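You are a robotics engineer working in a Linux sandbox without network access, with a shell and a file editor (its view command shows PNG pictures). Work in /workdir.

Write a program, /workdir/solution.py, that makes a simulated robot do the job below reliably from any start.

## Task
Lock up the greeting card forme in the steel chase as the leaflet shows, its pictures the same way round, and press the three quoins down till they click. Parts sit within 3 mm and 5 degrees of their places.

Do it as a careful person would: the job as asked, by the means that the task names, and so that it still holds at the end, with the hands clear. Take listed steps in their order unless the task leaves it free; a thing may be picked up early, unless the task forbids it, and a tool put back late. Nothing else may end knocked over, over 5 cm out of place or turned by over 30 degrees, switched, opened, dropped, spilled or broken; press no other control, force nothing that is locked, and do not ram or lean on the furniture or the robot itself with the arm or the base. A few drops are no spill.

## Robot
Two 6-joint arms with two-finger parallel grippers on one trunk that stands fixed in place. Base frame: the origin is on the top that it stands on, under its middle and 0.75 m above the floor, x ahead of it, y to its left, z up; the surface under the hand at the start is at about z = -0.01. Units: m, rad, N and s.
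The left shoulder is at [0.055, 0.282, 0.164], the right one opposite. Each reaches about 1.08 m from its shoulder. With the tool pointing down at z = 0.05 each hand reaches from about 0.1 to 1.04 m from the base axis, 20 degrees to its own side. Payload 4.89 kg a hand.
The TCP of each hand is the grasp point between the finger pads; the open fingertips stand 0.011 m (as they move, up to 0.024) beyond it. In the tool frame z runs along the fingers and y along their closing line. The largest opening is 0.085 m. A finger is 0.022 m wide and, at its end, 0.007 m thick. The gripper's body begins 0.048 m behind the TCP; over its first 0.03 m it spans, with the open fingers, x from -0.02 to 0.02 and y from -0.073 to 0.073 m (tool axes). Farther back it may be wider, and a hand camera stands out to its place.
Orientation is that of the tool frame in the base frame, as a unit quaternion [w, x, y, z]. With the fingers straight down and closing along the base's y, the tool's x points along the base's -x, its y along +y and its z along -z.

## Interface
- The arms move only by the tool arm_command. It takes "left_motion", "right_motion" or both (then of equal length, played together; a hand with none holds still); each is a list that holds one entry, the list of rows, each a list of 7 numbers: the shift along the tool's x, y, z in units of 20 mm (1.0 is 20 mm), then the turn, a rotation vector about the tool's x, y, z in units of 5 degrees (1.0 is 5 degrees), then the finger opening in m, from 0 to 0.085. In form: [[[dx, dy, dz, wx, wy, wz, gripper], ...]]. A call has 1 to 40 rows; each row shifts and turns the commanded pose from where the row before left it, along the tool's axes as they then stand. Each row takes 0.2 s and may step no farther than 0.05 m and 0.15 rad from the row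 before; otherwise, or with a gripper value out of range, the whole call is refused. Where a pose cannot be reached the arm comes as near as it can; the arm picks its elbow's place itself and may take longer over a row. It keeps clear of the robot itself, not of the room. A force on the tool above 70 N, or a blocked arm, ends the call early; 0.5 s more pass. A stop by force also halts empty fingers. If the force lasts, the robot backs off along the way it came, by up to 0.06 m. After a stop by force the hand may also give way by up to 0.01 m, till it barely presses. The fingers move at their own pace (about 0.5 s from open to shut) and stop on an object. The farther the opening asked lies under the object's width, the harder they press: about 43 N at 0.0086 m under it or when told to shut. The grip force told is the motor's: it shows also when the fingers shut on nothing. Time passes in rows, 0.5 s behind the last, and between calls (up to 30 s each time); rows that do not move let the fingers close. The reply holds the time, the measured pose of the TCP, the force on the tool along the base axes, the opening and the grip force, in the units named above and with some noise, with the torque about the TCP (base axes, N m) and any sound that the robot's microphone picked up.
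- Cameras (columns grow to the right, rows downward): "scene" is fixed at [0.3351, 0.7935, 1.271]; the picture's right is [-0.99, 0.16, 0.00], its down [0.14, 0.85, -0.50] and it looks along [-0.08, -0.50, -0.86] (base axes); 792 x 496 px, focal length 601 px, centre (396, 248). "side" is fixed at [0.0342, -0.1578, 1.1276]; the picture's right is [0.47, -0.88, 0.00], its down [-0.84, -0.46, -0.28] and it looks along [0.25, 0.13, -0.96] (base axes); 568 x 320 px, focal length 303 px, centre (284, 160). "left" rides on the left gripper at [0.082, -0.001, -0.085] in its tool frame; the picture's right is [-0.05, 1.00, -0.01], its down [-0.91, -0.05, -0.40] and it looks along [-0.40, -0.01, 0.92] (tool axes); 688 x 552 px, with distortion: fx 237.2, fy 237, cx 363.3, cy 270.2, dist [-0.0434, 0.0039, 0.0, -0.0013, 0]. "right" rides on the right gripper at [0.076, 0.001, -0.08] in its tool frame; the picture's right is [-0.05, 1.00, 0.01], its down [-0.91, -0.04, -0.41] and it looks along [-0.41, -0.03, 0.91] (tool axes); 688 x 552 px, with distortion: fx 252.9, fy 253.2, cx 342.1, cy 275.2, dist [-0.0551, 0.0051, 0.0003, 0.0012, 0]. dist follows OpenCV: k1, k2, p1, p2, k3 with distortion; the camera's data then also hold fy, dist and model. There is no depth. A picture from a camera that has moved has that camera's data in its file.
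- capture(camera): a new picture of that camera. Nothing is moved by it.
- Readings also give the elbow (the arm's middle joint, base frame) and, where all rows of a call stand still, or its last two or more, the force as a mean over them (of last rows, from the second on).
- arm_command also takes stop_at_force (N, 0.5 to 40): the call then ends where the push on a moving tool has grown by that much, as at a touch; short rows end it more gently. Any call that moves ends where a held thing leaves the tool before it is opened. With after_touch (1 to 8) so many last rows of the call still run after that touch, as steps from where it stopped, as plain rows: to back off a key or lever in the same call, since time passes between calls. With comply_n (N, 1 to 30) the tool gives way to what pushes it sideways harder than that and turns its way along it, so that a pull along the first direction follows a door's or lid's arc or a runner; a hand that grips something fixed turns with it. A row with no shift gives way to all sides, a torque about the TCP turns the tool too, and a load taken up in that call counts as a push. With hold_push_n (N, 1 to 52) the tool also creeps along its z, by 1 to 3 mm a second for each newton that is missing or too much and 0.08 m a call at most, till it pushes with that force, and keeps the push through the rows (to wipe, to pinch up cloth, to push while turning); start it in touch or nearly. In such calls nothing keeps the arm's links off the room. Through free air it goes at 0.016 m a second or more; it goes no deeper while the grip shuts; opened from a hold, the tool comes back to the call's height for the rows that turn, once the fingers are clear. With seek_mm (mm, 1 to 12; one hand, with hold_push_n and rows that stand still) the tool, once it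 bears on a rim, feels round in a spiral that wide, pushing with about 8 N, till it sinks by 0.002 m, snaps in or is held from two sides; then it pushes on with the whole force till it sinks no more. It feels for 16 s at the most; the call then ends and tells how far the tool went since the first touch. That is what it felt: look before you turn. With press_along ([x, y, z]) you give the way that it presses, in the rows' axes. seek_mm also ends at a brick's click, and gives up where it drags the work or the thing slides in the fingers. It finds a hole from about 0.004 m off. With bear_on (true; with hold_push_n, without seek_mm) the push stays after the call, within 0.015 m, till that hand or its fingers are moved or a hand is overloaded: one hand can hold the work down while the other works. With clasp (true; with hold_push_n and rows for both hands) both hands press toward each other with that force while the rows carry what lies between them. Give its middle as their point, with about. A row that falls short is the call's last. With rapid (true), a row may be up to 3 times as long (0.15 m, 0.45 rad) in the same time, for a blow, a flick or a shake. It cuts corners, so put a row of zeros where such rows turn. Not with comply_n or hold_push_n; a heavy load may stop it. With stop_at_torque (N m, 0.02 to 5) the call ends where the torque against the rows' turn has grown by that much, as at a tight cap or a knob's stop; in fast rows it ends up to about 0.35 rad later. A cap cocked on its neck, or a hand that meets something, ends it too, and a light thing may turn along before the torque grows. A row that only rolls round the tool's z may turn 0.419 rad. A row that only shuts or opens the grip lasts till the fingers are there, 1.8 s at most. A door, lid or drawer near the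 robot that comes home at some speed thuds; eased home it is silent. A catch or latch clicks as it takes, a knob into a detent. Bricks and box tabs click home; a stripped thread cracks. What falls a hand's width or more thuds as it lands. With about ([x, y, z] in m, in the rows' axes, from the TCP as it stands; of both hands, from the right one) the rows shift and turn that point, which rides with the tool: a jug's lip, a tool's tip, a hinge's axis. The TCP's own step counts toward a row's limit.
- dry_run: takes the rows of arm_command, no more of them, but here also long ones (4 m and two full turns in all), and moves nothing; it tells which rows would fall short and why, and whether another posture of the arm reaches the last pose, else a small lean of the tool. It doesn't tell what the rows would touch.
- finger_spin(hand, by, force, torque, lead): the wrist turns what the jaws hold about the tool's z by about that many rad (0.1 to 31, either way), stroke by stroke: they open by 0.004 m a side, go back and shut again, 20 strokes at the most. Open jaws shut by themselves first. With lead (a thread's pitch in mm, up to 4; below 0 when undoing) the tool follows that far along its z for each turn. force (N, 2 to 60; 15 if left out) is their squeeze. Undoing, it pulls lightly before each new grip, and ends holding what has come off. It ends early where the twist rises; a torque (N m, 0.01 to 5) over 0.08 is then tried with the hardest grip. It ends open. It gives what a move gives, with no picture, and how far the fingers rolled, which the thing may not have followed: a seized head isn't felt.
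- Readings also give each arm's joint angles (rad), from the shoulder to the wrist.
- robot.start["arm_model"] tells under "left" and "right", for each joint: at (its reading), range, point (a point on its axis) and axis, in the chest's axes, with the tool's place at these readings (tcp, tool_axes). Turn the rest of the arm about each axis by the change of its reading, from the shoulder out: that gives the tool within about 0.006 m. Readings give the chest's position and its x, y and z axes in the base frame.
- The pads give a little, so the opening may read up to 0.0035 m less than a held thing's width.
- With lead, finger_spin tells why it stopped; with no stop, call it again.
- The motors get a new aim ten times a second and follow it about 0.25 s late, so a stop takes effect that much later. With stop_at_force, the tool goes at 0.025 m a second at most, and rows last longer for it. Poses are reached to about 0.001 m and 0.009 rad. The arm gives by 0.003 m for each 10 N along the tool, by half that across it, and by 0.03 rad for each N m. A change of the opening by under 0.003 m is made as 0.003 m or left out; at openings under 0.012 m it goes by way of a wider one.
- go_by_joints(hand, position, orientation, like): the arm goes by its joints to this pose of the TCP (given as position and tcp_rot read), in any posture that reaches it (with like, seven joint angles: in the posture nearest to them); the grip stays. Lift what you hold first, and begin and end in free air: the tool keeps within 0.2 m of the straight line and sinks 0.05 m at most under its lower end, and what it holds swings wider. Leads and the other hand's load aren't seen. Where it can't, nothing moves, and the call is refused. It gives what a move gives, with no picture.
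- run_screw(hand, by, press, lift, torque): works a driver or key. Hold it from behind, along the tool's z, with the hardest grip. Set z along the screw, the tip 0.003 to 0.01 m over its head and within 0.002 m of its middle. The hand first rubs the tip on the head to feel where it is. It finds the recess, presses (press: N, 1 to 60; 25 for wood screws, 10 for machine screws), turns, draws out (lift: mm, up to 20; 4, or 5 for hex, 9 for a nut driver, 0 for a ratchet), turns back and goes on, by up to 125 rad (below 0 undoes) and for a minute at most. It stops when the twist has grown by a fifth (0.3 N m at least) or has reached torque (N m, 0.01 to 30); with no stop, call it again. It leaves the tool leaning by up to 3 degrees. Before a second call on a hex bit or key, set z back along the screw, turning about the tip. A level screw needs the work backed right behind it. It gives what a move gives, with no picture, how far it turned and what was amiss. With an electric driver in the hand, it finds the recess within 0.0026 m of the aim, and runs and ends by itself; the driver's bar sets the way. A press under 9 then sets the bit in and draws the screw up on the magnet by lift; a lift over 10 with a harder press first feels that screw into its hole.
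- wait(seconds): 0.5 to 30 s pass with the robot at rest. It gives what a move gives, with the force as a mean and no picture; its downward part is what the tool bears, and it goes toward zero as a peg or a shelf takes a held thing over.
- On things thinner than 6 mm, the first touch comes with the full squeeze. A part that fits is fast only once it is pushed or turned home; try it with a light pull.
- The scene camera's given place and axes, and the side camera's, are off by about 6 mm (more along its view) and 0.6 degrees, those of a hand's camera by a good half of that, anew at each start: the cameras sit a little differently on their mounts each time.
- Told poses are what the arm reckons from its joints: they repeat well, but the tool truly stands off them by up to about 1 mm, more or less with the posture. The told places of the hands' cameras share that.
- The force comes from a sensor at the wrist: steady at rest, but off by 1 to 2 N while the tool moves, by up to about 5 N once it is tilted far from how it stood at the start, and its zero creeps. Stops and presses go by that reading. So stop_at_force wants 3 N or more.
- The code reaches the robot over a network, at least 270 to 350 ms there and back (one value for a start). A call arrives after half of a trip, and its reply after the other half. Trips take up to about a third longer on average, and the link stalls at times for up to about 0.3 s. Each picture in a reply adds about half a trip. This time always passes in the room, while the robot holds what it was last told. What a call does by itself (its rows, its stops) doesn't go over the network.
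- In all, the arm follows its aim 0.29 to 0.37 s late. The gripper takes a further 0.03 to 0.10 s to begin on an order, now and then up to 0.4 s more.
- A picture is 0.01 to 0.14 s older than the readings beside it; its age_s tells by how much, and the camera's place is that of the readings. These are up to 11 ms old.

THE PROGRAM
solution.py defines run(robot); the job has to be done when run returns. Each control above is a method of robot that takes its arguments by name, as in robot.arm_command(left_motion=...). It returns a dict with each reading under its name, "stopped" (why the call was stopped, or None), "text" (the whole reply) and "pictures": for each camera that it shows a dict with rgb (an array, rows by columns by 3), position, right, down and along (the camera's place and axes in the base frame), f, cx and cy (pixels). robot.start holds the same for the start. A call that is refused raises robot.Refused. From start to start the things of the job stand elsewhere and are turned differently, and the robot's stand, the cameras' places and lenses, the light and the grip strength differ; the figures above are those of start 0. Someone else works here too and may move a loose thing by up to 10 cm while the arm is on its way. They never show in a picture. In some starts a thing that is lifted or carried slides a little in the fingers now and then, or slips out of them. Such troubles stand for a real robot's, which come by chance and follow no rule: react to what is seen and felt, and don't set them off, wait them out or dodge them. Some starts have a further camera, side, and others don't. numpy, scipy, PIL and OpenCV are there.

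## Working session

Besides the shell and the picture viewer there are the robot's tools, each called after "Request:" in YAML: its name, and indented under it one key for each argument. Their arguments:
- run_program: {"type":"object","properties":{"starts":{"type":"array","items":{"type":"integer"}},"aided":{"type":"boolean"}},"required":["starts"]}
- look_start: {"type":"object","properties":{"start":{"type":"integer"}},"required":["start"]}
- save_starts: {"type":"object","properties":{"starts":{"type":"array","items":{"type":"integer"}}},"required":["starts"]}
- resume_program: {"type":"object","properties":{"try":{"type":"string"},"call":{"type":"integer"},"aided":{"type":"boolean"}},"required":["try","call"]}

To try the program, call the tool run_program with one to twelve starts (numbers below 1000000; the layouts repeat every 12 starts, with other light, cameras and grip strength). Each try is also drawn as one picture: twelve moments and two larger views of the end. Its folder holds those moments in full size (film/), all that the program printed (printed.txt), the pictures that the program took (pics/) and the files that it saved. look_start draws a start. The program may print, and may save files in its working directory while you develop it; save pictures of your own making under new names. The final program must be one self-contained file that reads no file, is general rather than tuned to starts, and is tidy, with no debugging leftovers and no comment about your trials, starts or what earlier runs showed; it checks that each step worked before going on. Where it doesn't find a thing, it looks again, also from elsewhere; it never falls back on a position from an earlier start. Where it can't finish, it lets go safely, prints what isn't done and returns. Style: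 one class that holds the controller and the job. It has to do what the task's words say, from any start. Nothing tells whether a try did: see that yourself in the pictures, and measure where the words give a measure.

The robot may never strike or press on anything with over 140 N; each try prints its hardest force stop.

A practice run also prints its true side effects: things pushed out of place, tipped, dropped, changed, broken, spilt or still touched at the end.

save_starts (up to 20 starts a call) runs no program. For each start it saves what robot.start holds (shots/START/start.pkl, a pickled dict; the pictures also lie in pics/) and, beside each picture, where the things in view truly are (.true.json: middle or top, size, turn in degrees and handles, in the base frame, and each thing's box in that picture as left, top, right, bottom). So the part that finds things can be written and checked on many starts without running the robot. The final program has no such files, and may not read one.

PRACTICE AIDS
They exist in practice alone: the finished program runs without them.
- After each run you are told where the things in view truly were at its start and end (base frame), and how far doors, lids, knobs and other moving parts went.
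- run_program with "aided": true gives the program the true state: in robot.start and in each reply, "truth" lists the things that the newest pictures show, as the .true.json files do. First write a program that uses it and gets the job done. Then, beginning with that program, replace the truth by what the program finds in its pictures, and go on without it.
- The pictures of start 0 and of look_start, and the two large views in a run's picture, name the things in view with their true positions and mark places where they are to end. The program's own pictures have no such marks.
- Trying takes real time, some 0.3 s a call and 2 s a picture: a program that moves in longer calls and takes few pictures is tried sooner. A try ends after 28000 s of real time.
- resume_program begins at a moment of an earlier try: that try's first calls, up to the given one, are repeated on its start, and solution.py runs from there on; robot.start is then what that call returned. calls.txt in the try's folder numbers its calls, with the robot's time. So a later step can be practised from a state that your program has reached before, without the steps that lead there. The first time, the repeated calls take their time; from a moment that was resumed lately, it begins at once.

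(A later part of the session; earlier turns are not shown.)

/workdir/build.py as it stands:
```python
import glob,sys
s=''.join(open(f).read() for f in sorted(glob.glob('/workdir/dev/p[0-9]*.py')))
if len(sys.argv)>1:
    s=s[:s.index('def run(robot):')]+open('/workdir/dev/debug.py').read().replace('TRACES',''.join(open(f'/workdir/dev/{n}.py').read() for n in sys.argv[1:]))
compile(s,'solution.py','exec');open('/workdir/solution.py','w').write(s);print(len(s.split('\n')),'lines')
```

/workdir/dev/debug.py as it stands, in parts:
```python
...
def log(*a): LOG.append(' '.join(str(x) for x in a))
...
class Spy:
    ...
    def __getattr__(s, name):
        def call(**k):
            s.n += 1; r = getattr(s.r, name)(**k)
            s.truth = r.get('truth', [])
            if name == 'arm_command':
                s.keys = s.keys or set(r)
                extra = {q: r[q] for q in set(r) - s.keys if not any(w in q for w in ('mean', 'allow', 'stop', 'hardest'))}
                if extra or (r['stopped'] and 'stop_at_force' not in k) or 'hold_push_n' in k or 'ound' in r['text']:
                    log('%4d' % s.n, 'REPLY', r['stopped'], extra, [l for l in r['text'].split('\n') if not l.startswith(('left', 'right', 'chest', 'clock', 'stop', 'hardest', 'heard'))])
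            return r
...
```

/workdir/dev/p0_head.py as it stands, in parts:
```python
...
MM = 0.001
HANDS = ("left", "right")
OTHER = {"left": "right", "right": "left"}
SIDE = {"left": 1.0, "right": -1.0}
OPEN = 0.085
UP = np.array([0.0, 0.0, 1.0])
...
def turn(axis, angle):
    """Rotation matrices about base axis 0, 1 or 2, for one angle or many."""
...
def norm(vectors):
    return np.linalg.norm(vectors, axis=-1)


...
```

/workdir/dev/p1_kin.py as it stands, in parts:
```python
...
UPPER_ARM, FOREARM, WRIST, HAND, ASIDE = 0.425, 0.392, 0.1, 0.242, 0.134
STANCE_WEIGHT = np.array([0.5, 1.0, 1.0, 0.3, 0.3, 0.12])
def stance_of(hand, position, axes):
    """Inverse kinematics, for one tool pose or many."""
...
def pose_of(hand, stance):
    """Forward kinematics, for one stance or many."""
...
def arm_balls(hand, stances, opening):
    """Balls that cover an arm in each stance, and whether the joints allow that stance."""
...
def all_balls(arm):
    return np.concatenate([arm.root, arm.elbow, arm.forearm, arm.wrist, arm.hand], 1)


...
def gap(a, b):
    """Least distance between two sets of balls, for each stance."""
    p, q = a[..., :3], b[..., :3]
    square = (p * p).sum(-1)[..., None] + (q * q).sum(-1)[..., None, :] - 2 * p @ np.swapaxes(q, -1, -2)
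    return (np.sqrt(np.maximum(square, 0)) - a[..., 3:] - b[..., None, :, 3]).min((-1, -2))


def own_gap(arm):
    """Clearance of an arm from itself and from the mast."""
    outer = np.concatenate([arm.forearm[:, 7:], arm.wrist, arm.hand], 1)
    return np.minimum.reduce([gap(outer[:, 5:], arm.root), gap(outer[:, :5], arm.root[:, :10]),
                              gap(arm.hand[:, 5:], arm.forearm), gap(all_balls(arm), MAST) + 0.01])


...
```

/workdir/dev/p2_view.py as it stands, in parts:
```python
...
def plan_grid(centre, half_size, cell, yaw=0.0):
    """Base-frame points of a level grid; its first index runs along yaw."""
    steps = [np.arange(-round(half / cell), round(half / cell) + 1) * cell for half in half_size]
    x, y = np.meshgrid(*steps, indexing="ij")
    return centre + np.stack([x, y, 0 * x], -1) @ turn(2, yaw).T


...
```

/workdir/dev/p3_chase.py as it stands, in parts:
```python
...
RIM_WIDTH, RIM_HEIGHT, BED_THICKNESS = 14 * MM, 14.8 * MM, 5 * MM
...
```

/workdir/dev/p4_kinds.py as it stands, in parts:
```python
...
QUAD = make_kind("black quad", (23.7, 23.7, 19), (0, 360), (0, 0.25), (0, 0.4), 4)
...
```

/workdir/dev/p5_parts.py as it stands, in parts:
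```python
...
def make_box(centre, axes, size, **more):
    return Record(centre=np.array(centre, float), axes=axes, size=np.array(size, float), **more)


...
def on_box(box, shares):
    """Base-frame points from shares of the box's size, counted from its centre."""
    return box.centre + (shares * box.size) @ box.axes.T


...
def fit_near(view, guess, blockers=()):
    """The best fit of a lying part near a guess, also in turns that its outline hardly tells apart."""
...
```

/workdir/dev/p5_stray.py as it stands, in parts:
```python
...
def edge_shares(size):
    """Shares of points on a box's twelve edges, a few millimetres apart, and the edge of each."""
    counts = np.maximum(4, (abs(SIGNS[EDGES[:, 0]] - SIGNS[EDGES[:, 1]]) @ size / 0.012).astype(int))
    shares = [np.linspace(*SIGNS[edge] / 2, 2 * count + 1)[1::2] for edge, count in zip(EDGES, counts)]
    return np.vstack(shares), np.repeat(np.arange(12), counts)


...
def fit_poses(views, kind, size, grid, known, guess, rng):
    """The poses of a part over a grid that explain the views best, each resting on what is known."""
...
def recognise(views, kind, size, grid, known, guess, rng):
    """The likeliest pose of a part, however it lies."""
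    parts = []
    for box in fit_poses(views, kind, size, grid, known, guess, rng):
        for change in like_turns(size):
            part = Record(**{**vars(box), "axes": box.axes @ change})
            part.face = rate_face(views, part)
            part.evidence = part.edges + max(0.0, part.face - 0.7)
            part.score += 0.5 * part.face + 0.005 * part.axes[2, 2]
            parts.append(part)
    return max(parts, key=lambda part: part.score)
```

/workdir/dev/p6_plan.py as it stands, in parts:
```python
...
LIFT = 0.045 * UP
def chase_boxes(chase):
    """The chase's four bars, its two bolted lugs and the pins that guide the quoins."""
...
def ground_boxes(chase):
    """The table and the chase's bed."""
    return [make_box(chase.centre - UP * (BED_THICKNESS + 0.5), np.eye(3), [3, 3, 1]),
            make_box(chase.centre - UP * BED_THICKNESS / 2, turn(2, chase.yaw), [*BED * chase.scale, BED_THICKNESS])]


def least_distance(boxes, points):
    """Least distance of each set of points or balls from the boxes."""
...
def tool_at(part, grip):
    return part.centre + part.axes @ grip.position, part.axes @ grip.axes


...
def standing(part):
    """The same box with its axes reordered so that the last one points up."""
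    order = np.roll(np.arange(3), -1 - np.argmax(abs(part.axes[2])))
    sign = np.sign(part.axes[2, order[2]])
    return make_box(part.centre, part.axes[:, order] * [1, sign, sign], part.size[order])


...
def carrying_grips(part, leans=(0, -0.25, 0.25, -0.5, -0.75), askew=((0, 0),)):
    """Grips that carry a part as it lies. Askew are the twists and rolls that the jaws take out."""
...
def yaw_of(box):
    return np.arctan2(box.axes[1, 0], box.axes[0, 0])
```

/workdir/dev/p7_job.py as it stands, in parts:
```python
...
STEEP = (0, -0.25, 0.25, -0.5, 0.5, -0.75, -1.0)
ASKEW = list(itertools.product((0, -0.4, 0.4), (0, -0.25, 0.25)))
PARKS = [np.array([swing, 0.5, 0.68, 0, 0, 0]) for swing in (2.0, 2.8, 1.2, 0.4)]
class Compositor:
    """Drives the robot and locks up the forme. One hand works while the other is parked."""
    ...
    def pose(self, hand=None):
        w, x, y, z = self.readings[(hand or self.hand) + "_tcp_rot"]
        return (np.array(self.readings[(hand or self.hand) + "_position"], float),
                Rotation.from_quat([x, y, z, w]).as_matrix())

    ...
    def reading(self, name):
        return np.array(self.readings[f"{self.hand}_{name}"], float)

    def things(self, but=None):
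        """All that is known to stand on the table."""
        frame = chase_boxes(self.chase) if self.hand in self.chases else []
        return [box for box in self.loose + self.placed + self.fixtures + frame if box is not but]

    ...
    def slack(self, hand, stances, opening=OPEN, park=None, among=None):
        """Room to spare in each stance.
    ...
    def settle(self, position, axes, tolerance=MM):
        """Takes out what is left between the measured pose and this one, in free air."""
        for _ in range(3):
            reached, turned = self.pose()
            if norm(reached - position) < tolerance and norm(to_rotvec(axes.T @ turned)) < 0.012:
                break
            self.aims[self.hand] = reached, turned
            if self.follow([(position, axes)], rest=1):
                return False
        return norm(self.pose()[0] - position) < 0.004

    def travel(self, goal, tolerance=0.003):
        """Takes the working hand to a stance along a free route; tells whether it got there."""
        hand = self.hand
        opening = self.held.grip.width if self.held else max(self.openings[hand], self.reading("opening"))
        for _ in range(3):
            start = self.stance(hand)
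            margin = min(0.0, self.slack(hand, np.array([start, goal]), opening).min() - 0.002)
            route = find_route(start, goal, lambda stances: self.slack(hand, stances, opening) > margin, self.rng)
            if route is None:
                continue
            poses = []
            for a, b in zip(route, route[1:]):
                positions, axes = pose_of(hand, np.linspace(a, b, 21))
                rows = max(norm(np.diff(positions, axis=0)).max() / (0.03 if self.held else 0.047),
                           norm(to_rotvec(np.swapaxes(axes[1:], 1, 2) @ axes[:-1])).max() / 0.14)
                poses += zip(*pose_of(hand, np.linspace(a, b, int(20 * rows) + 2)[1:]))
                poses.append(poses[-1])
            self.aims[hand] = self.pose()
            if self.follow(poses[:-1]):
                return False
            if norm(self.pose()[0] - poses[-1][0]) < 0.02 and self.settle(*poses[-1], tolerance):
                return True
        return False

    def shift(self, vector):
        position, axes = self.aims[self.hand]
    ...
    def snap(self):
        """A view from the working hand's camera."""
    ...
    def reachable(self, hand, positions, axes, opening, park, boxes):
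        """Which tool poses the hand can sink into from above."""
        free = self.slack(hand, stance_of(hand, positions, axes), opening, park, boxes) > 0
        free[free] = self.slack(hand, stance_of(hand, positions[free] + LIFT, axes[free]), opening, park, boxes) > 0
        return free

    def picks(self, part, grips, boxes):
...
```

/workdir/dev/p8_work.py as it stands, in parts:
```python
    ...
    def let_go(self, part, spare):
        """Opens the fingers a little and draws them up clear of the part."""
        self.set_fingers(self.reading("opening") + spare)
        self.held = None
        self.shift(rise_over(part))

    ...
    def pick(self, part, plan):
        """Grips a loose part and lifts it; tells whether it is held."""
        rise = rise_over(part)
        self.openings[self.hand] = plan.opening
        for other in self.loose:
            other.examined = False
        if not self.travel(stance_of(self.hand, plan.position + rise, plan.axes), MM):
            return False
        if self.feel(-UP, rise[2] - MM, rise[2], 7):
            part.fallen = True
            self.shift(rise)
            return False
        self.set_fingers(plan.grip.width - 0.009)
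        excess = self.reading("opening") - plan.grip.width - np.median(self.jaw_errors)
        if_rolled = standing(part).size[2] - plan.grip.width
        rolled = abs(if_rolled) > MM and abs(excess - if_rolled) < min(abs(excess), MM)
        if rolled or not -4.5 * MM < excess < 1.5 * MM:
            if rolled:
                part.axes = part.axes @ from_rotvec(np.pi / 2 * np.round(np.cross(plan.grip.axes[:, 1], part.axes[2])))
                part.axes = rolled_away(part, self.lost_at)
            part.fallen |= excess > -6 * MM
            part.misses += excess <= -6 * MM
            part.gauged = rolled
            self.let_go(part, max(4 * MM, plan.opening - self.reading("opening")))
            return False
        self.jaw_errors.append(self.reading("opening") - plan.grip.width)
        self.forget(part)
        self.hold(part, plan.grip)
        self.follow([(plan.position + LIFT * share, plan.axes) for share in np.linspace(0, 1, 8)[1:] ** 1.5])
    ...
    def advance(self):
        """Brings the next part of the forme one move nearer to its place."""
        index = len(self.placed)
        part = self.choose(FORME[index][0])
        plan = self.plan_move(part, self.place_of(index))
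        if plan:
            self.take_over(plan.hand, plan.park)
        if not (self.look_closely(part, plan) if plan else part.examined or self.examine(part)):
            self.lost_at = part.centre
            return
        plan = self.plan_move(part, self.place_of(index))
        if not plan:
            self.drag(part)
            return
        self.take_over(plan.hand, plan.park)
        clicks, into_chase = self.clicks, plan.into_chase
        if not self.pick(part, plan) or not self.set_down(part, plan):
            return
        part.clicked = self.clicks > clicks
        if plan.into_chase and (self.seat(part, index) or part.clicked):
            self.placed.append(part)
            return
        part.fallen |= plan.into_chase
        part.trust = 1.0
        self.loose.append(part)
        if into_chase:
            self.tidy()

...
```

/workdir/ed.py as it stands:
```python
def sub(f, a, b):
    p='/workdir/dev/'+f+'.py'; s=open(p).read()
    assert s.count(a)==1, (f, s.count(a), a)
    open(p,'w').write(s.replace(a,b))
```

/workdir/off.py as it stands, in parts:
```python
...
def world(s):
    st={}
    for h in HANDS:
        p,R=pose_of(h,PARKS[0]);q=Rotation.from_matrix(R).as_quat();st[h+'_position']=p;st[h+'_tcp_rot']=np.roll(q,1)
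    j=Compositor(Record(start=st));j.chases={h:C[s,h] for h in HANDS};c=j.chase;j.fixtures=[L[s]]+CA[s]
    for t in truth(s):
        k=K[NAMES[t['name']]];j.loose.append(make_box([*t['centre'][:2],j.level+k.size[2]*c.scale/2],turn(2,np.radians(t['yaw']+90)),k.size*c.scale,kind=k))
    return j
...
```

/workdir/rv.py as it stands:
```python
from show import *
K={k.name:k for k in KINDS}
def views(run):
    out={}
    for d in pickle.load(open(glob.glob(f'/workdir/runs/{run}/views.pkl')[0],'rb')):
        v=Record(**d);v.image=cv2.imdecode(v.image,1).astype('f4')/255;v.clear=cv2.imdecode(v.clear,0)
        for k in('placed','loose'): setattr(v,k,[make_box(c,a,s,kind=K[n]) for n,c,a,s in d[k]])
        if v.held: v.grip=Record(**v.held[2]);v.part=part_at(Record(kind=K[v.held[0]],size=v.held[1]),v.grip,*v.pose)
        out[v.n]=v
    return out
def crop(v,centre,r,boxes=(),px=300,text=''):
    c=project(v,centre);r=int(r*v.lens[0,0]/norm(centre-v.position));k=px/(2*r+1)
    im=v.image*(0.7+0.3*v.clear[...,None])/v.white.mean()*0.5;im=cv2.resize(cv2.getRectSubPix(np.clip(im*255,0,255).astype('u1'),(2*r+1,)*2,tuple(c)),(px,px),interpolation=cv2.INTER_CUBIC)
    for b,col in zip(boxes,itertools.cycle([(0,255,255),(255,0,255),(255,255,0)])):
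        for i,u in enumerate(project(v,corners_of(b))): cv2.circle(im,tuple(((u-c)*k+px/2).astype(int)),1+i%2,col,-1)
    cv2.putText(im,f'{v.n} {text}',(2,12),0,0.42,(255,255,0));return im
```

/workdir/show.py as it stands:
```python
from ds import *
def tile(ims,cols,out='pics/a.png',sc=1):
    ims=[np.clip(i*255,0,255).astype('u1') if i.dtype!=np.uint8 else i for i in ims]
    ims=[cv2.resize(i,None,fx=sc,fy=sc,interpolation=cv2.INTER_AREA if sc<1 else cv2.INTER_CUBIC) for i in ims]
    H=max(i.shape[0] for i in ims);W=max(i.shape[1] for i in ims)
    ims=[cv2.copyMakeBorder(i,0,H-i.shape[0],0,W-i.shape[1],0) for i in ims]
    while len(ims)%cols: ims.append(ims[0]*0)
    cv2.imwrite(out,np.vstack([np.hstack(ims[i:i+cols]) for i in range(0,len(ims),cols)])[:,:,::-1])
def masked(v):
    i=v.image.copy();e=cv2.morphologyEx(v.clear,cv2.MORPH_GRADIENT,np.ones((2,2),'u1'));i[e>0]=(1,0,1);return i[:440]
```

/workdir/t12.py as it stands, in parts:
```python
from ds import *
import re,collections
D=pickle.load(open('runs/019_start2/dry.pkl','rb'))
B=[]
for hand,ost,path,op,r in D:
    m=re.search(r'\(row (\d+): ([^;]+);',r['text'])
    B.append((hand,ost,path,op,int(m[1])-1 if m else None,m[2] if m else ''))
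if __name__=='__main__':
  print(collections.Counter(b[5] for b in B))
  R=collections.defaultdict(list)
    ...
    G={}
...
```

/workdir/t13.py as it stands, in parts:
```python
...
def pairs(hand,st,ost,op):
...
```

```bash
cd /workdir && export OMP_NUM_THREADS=1; cat > t14.py <<'E'
from t13 import *
for hand,ost,path,op,k,why in B:
    if k is None or 'body' not in why: continue
    key,g=pairs(hand,path[k],ost,OPEN)
    if g>0.022 and key[1]!='mast' or key[0] in('cam','wrist') and g>0.012 and key[1]!='mast':
        p,A=pose_of(hand,path[k]);m=np.array([1,SIDE[hand],1]);print(key,round(g*1000),path[k].round(2),'tcp',(p*m).round(2),'cam',((p+A@[0.078,0,-0.097])*m).round(2),'wr',((p-A[:,2]*HAND)*m).round(2))
E
python t14.py | sort | awk 'NR%2==1' | head -24
```

```text
('cam', 'fore') 29 [-1.76  0.75  0.3   0.57  0.65 -0.38] tcp [-0.05 -0.21  0.14] cam [-0.08 -0.2   0.26] wr [-0.21 -0.29  0.3 ]
('cam', 'ocol') 13 [-1.29  0.84  0.36  0.19  0.32 -1.43] tcp [ 0.23 -0.36  0.13] cam [ 0.27 -0.36  0.25] wr [ 0.17 -0.43  0.36]
('cam', 'ocol') 24 [-1.23  0.64  0.28 -0.3  -0.31 -0.97] tcp [ 0.1  -0.31  0.06] cam [ 0.17 -0.22  0.12] wr [ 0.15 -0.22  0.28]
('cam', 'osh') 15 [-1.15  0.83  0.3  -0.18 -0.49 -1.54] tcp [ 0.18 -0.47  0.09] cam [ 0.28 -0.42  0.14] wr [ 0.27 -0.39  0.3 ]
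('cam', 'osh') 35 [-1.06  0.8   0.22 -0.19 -0.77  1.68] tcp [ 0.2  -0.46  0.05] cam [ 0.2  -0.44  0.18] wr [ 0.33 -0.35  0.22]
('cam', 'sh') 14 [ 1.46  0.22  0.28  0.49  0.33 -0.64] tcp [0.13 0.52 0.07] cam [0.11 0.52 0.2 ] wr [0.22 0.62 0.28]
('cam', 'sh') 15 [ 1.38  0.18  0.31  0.22 -0.23  0.74] tcp [0.27 0.51 0.08] cam [0.29 0.47 0.2 ] wr [0.22 0.57 0.31]
('cam', 'sh') 16 [ 2.33  0.13  0.37 -0.05 -0.2   0.63] tcp [0.09 0.65 0.13] cam [0.16 0.62 0.24] wr [0.07 0.61 0.37]
('cam', 'sh') 18 [ 0.54  0.19  0.28  0.33  0.17 -2.49] tcp [0.21 0.4  0.05] cam [0.27 0.47 0.13] wr [0.29 0.4  0.28]
('flange', 'oupper') 36 [-1.25  0.86  0.26  0.3   0.59  1.7 ] tcp [ 0.31 -0.33  0.06] cam [ 0.21 -0.39  0.1 ] wr [ 0.21 -0.43  0.26]
('flange', 'oupper') 46 [-1.27  0.85  0.35 -0.19  0.52  0.74] tcp [ 0.31 -0.43  0.14] cam [ 0.2  -0.4   0.19] wr [ 0.19 -0.43  0.35]
('jaw', 'ocol') 24 [-1.16  0.7   0.28  0.19 -0.43  1.17] tcp [ 0.1  -0.27  0.06] cam [ 0.08 -0.28  0.18] wr [ 0.21 -0.27  0.28]
('jaw', 'ocol') 28 [-1.35  0.7   0.27 -0.08  0.43  0.92] tcp [ 0.19 -0.29  0.05] cam [ 0.08 -0.26  0.1 ] wr [ 0.09 -0.29  0.27]
('jaw', 'ocol') 30 [-1.17  0.65  0.29 -0.31 -0.24 -0.08] tcp [ 0.16 -0.32  0.07] cam [ 0.15 -0.21  0.14] wr [ 0.19 -0.23  0.29]
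('jaw', 'sh') 29 [-0.98  0.22  0.26  0.5   0.43  2.54] tcp [0.1  0.3  0.07] cam [0.08 0.18 0.1 ] wr [0.07 0.16 0.26]
('tips', 'ocol') 34 [-1.04  0.72  0.22  0.31 -0.74  0.8 ] tcp [ 0.14 -0.3   0.05] cam [ 0.15 -0.27  0.17] wr [ 0.31 -0.26  0.22]
('tips', 'ocol') 38 [-1.07  0.62  0.24 -0.12 -0.74  1.48] tcp [ 0.11 -0.29  0.07] cam [ 0.11 -0.27  0.19] wr [ 0.24 -0.19  0.24]
('tips', 'sh') 23 [ 2.24  0.25  0.28  0.75 -0.2   0.1 ] tcp [0.15 0.6  0.11] cam [0.13 0.6  0.23] wr [0.01 0.7  0.28]
('tips', 'sh') 25 [ 0.6   0.27  0.3   0.7   0.14 -0.38] tcp [0.21 0.4  0.12] cam [0.21 0.42 0.25] wr [0.35 0.46 0.3 ]
('wrist', 'ocol') 36 [-1.26  0.82  0.29 -0.46  0.37 -2.48] tcp [ 0.3  -0.47  0.09] cam [ 0.31 -0.47  0.22] wr [ 0.18 -0.4   0.29]
('wrist', 'upper') 24 [ 0.72  0.13  0.35 -0.19  0.29  1.18] tcp [0.24 0.49 0.12] cam [0.27 0.39 0.19] wr [0.25 0.41 0.35]
```

```bash
cd /workdir && export OMP_NUM_THREADS=1; cat > t14.py <<'E'
from t13 import *
S=[];G=[]
for hand,ost,path,op,k,why in B:
    if k is None: continue
    key,g=pairs(hand,path[k],ost,OPEN)
    if key[1] in('mast','upper','fore'): continue
    a=arm_balls(hand,path[k][None],OPEN);b=np.concatenate([a.wrist,a.hand],1)[0];b[:,1]=abs(b[:,1]);S.append(b);G.append((g,'body' in why,key[1][0]=='o'))
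S=np.array(S);G=np.array(G)
body=G[:,1]>0;oth=G[:,2]>0
def d(x,S): return least_distance([make_box([x[0],x[1],x[4]/2-0.05],turn(2,x[5]),[2*x[2],2*x[3],x[4]+0.1])],S)
sel=body&oth
r=least_squares(lambda x:np.r_[d(x,S[sel]),np.minimum(0,d(x,S[~sel])+0.003)],[0.06,0.42,0.08,0.08,0.2,0],loss='soft_l1',f_scale=0.004,x_scale=0.01);print(r.x.round(3))
for n,s in(('other body',sel),('other arm',~body&oth),('own',~oth)): print(n,s.sum(),(np.percentile(d(r.x,S[s]),[0,10,50,90,100])*1000).round())
dd=d(r.x,S)
print('own, far from box',(np.percentile(G[~oth&(dd>0.008),0],[0,10,50,90,100])*1000).round())
for st in ([-0.22,0.25,0.26,0.61,0.42,-0.51],[-1.41,0.21,0.28,0.33,0.44,-0.87]):
  for op in (0.05,OPEN):
    a=arm_balls('left',np.array([st]),op);print(d(r.x,a.hand))
E
python t14.py
```

```text
[ 0.049  0.428  0.105  0.049  0.082 -0.471]
other body 51 [-14.  -9.   1.  29.  88.]
other arm 169 [ -8.   6.  39.  81. 103.]
own 318 [-10.  24.  69. 113. 157.]
own, far from box [-16.  -2.   8.  18.  29.]
[0.00888995]
[0.00818331]
[0.05900993]
[0.05844376]
```

```bash
cd /workdir && export OMP_NUM_THREADS=1; cat > t7.py <<'E'
from off import *
j=world(2);p=[p for p in j.loose if p.kind is QUAD and p.centre[1]>0.3][0]
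G=carrying_grips(p,STEEP,ASKEW);P,A=map(np.array,zip(*(tool_at(p,g) for g in G)));cost=np.array([g.cost for g in G])
for h in HANDS:
  for park in PARKS[:1 if h=='left' else 4]:
   for op in (0.035,0.05):
    st=stance_of(h,P,A);f=lambda P:j.slack(h,stance_of(h,P,A),op,park,j.things(p))
    def rob(P):
        a=arm_balls(h,stance_of(h,P,A),op);return np.minimum(own_gap(a),gap(all_balls(a),all_balls(arm_balls(OTHER[h],park[None],OPEN))))
    s0,s1,s2=f(P),f(P+LIFT),f(P+0.02*UP-0.03*A[...,2]);r0,r1,r2=rob(P),rob(P+LIFT),rob(P+0.02*UP-0.03*A[...,2])
    ok=np.flatnonzero((s0>0)&(s2>0));print(h,park[0],op,(s0>0).sum(),((s0>0)&(s1>0)).sum(),len(ok))
    for i in ok[np.argsort(-r0[ok]+0.0005*cost[ok])][:2]: print('   ',st[i].round(2),round(cost[i],1),(np.array([r0[i],r1[i],r2[i]])*1000).round())
E
python t7.py
```

```text
left 2.0 0.035 9 7 9
    [-0.45  0.27  0.17  0.81  0.51 -0.15] 10.2 [31. 30. 53.]
    [-0.45  0.27  0.17  0.81  0.51 -0.15] 10.5 [32. 29. 53.]
left 2.0 0.05 5 5 5
    [-0.45  0.27  0.17  0.81  0.51 -0.15] 10.2 [32. 30. 54.]
    [-0.45  0.27  0.17  0.81  0.51 -0.15] 10.5 [32. 30. 54.]
right 2.0 0.035 2 0 2
    [-1.02  0.76  0.18  0.19 -0.86  1.01] 9.5 [35. 16. 32.]
    [-1.02  0.76  0.18  0.19 -0.86  1.01] 9.8 [35. 15. 31.]
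right 2.0 0.05 0 0 0
right 2.8 0.035 22 16 22
    [-1.02  0.76  0.18  0.19 -0.86  1.01] 9.5 [35. 31. 54.]
    [-1.02  0.76  0.18  0.19 -0.86  1.01] 9.8 [35. 30. 54.]
right 2.8 0.05 15 12 15
    [-1.08  0.74  0.22 -0.01 -0.64 -1.94] 8.2 [33. 29. 46.]
    [-1.08  0.74  0.22 -0.01 -0.64 -1.94] 8.5 [33. 29. 46.]
right 1.2 0.035 0 0 0
right 1.2 0.05 0 0 0
right 0.4 0.035 0 0 0
right 0.4 0.05 0 0 0
```

```bash
cd /workdir && export OMP_NUM_THREADS=1; cat > t11.py <<'E'
from rv import *
import re
def one(s):
    V=views(f'018_start{s}');L=open(f'runs/018_start{s}/log.txt').read();rng=np.random.default_rng(0);o=''
    W=[int(x) for x in re.findall(r'WIDEVIEWS (\d+)',L)];E=[int(x) for x in re.findall(r'EXAMVIEWS (\d+)',L)]
    for n0 in E:
        vs=[v for n,v in V.items() if n>n0][:5];ch=vs[0].chase
        g=make_box([0.15,0.371,ch.centre[2]-BED_THICKNESS+0.0092],turn(2,np.radians(103)),QUAD.size*ch.scale,kind=QUAD)
        o+=f'{s} exam '+' '.join('%.2f/%.1f'%(f.score,f.sight) for f in [fit_near(v,g) for v in vs])+'\n'
    for n0,pt in zip(W,([0.08,0.33],[0.08,0.33],[0.08,-0.33])):
        vs=[v for n,v in V.items() if n>n0][:3];v=vs[0];ch=v.chase;lv=ch.centre[2]-BED_THICKNESS
        known=[b for b in v.loose if norm(b.centre[:2]-[0.15,0.371])>0.01]+chase_boxes(ch)+ground_boxes(ch)[1:]
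        grid=plan_grid(np.r_[pt,lv],(0.16,0.16),MM);o+=f'{s} wide '
        for k in range(2):
            p=recognise(vs,QUAD,QUAD.size*ch.scale,grid,known,None,rng);known.append(p)
            q=make_box([*p.centre[:2],lv+0.0092],turn(2,yaw_of(standing(p))),p.size,kind=QUAD)
            o+=' %s u%.2f e%.2f c%.2f %s|'%((p.centre*1000).round(),abs(p.axes[2]).max(),p.edges,p.colour,np.round([fit_near(v,q).score for v in vs],1))
        o+='\n'
    return o
from multiprocessing import Pool
for o in Pool(2).imap(one,(2,14,26,38)): print(o,end='')
E
python t11.py
```

```text
2 exam 0.85/0.9 0.96/1.0 0.90/1.0 0.67/1.0 0.00/0.0
2 exam 0.96/1.0 0.96/1.0 0.96/1.0 0.80/0.9 0.84/0.9
2 wide  [149. 372.   3.] u1.00 e0.43 c0.64 [0.9 1.  1. ]| [111. 368.   8.] u0.91 e0.36 c0.50 [0.  0.2 0. ]|
2 wide  [150. 371.   3.] u1.00 e0.51 c0.68 [1. 1. 1.]| [151. 371.   3.] u1.00 e0.24 c0.64 [1. 1. 1.]|
2 wide  [  67. -185.   32.] u0.70 e0.37 c0.47 [0.3 0.2 0. ]| [ 139. -371.    2.] u1.00 e0.10 c0.57 [0.2 0.  0. ]|
14 exam 0.73/0.9 0.96/1.0 0.96/1.0 0.64/1.0 0.00/0.0
14 exam 0.94/1.0 0.96/1.0 0.95/1.0 0.91/1.0 0.88/1.0
14 wide  [149. 372.   3.] u1.00 e0.39 c0.63 [0.9 1.  0.7]| [149. 372.   3.] u1.00 e0.19 c0.62 [0.9 1.  0.7]|
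14 wide  [149. 370.   1.] u1.00 e0.50 c0.64 [1.  0.8 1. ]| [149. 371.   1.] u1.00 e0.26 c0.63 [1.  0.8 1. ]|
14 wide  [ -30. -390.    7.] u0.95 e0.31 c0.50 [0.1 0.  0. ]| [ -29. -359.   12.] u0.73 e0.24 c0.57 [0.2 0.  0. ]|
26 exam 0.72/1.0 0.96/1.0 0.78/1.0 0.70/1.0 0.00/0.0
26 exam 0.86/1.0 0.96/1.0 0.91/1.0 0.91/1.0 0.86/1.0
26 wide  [149. 370.   2.] u1.00 e0.44 c0.62 [0.5 0.9 0.9]| [149. 370.   2.] u1.00 e0.21 c0.61 [0.6 0.9 0.9]|
26 wide  [150. 370.   2.] u1.00 e0.52 c0.65 [1. 1. 1.]| [150. 371.   2.] u1.00 e0.24 c0.63 [1. 1. 1.]|
26 wide  [ -31. -421.    7.] u0.93 e0.35 c0.52 [0.2 0.  0.2]| [ -31. -178.   10.] u0.74 e0.35 c0.32 [0. 0. 0.]|
38 exam 0.00/0.0 0.96/1.0 0.91/1.0 0.77/1.0 0.00/0.0
38 exam 0.96/1.0 0.96/1.0 0.67/0.9 0.86/0.9 0.80/0.9
38 wide  [149. 371.   2.] u1.00 e0.52 c0.64 [1.  0.9 0. ]| [150. 372.   2.] u1.00 e0.26 c0.61 [1.  0.9 0. ]|
38 wide  [150. 371.   3.] u1.00 e0.51 c0.65 [1.  0.9 1. ]| [150. 371.   3.] u1.00 e0.25 c0.64 [1.  0.9 1. ]|
38 wide  [ -30. -412.    7.] u0.97 e0.34 c0.52 [0.  0.2 0. ]| [ -30. -383.   11.] u0.88 e0.27 c0.57 [0.  0.2 0. ]|
```

```bash
cd /workdir && export OMP_NUM_THREADS=1; python - <<'E'
from ed import sub
sub('p5_stray','''    for box in fit_poses(views, kind, size, grid, known, guess, rng):
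''','''    for box in fit_poses(views, kind, size, grid, known, guess, rng):
        leans_on_air = abs(box.axes[2]).max() < 0.99 and least_distance(known, on_box(box, edge_shares(size)[0])) > 0.006
''')
sub('p5_stray','part.edges + max(0.0, part.face - 0.7)','part.edges + max(0.0, part.face - 0.7) - 0.12 * leans_on_air')
sub('p7_job','''        self.held = None
        self.lost_at''','''        self.barred = []
        self.held = None
        self.lost_at''')
sub('p7_job','''        return norm(self.pose()[0] - position) < 0.004
''','''        return norm(self.pose()[0] - position) < max(0.004, tolerance)
''')
sub('p7_job','''self.settle(*poses[-1], tolerance):
                return True
        return False
''','''self.settle(*poses[-1], tolerance):
                return True
        self.barred.append((hand, goal))
        return False
''')
sub('p7_job','''        """Takes the working hand to a stance along a free route; tells whether it got there."""
        hand = self.hand
        opening = self.held.grip.width if self.held else max(self.openings[hand], self.reading("opening"))
        for _ in range(3):''','''        """Takes the working hand to a stance along a free route; tells whether it got there.

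        A stance that proves out of reach is barred from the next plans.
        """
        hand = self.hand
        opening = self.held.grip.width if self.held else max(self.openings[hand], self.reading("opening"))
        for _ in range(3):''')
sub('p7_job','''        free = self.slack(hand, stance_of(hand, positions, axes), opening, park, boxes) > 0
        free[free] = self.slack(hand, stance_of(hand, positions[free] + LIFT, axes[free]), opening, park, boxes) > 0
        return free
''','''        below, above = stance_of(hand, positions, axes), stance_of(hand, positions + LIFT, axes)
        free = self.slack(hand, below, opening, park, boxes) > 0
        free[free] = self.slack(hand, above[free], opening, park, boxes) > 0
        for side, stance in self.barred:
            free &= (side != hand) | (norm((above - stance) * STANCE_WEIGHT) > 0.04)
        return free
''')
sub('p8_work','''        if not self.travel(stance_of(self.hand, plan.position + rise, plan.axes), MM):
            return False
        if self.feel(-UP, rise[2] - MM, rise[2], 7):
            part.fallen = True
''','''        above = stance_of(self.hand, plan.position + rise, plan.axes)
        if not self.travel(above, MM):
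            return False
        if self.feel(-UP, rise[2] - MM, rise[2], 7) or norm(self.pose()[0] - plan.position) > 4 * MM:
            self.barred += [(self.hand, above)] * part.fallen
            part.fallen = True
''')
sub('p8_work','''            self.placed.append(part)
            return
''','''            self.placed.append(part)
            self.barred = []
            return
''')
sub('debug',"log('%4d' % s.n, 'REPLY', r['stopped'], extra,","'row 1 (' in str(extra) or log('%4d' % s.n, 'REPLY', r['stopped'], list(extra.values()),")
open('dev/traces.py','a').write('''_feel = Compositor.feel
def feel(s, d, free, far, force=5):
    if s.held and far > 0.05: s.snap()
    return _feel(s, d, free, far, force)
Compositor.feel = feel
''')
E
sed -i 's/part.fallen |= excess > -6 \* MM/part.fallen |= bool(excess > -6 * MM)/; s/            self.barred += \[(self.hand, above)\] \* part.fallen/            if part.fallen:\n                self.barred.append((self.hand, above))/' dev/p8_work.py; python build.py traces
```

```text
1968 lines
```

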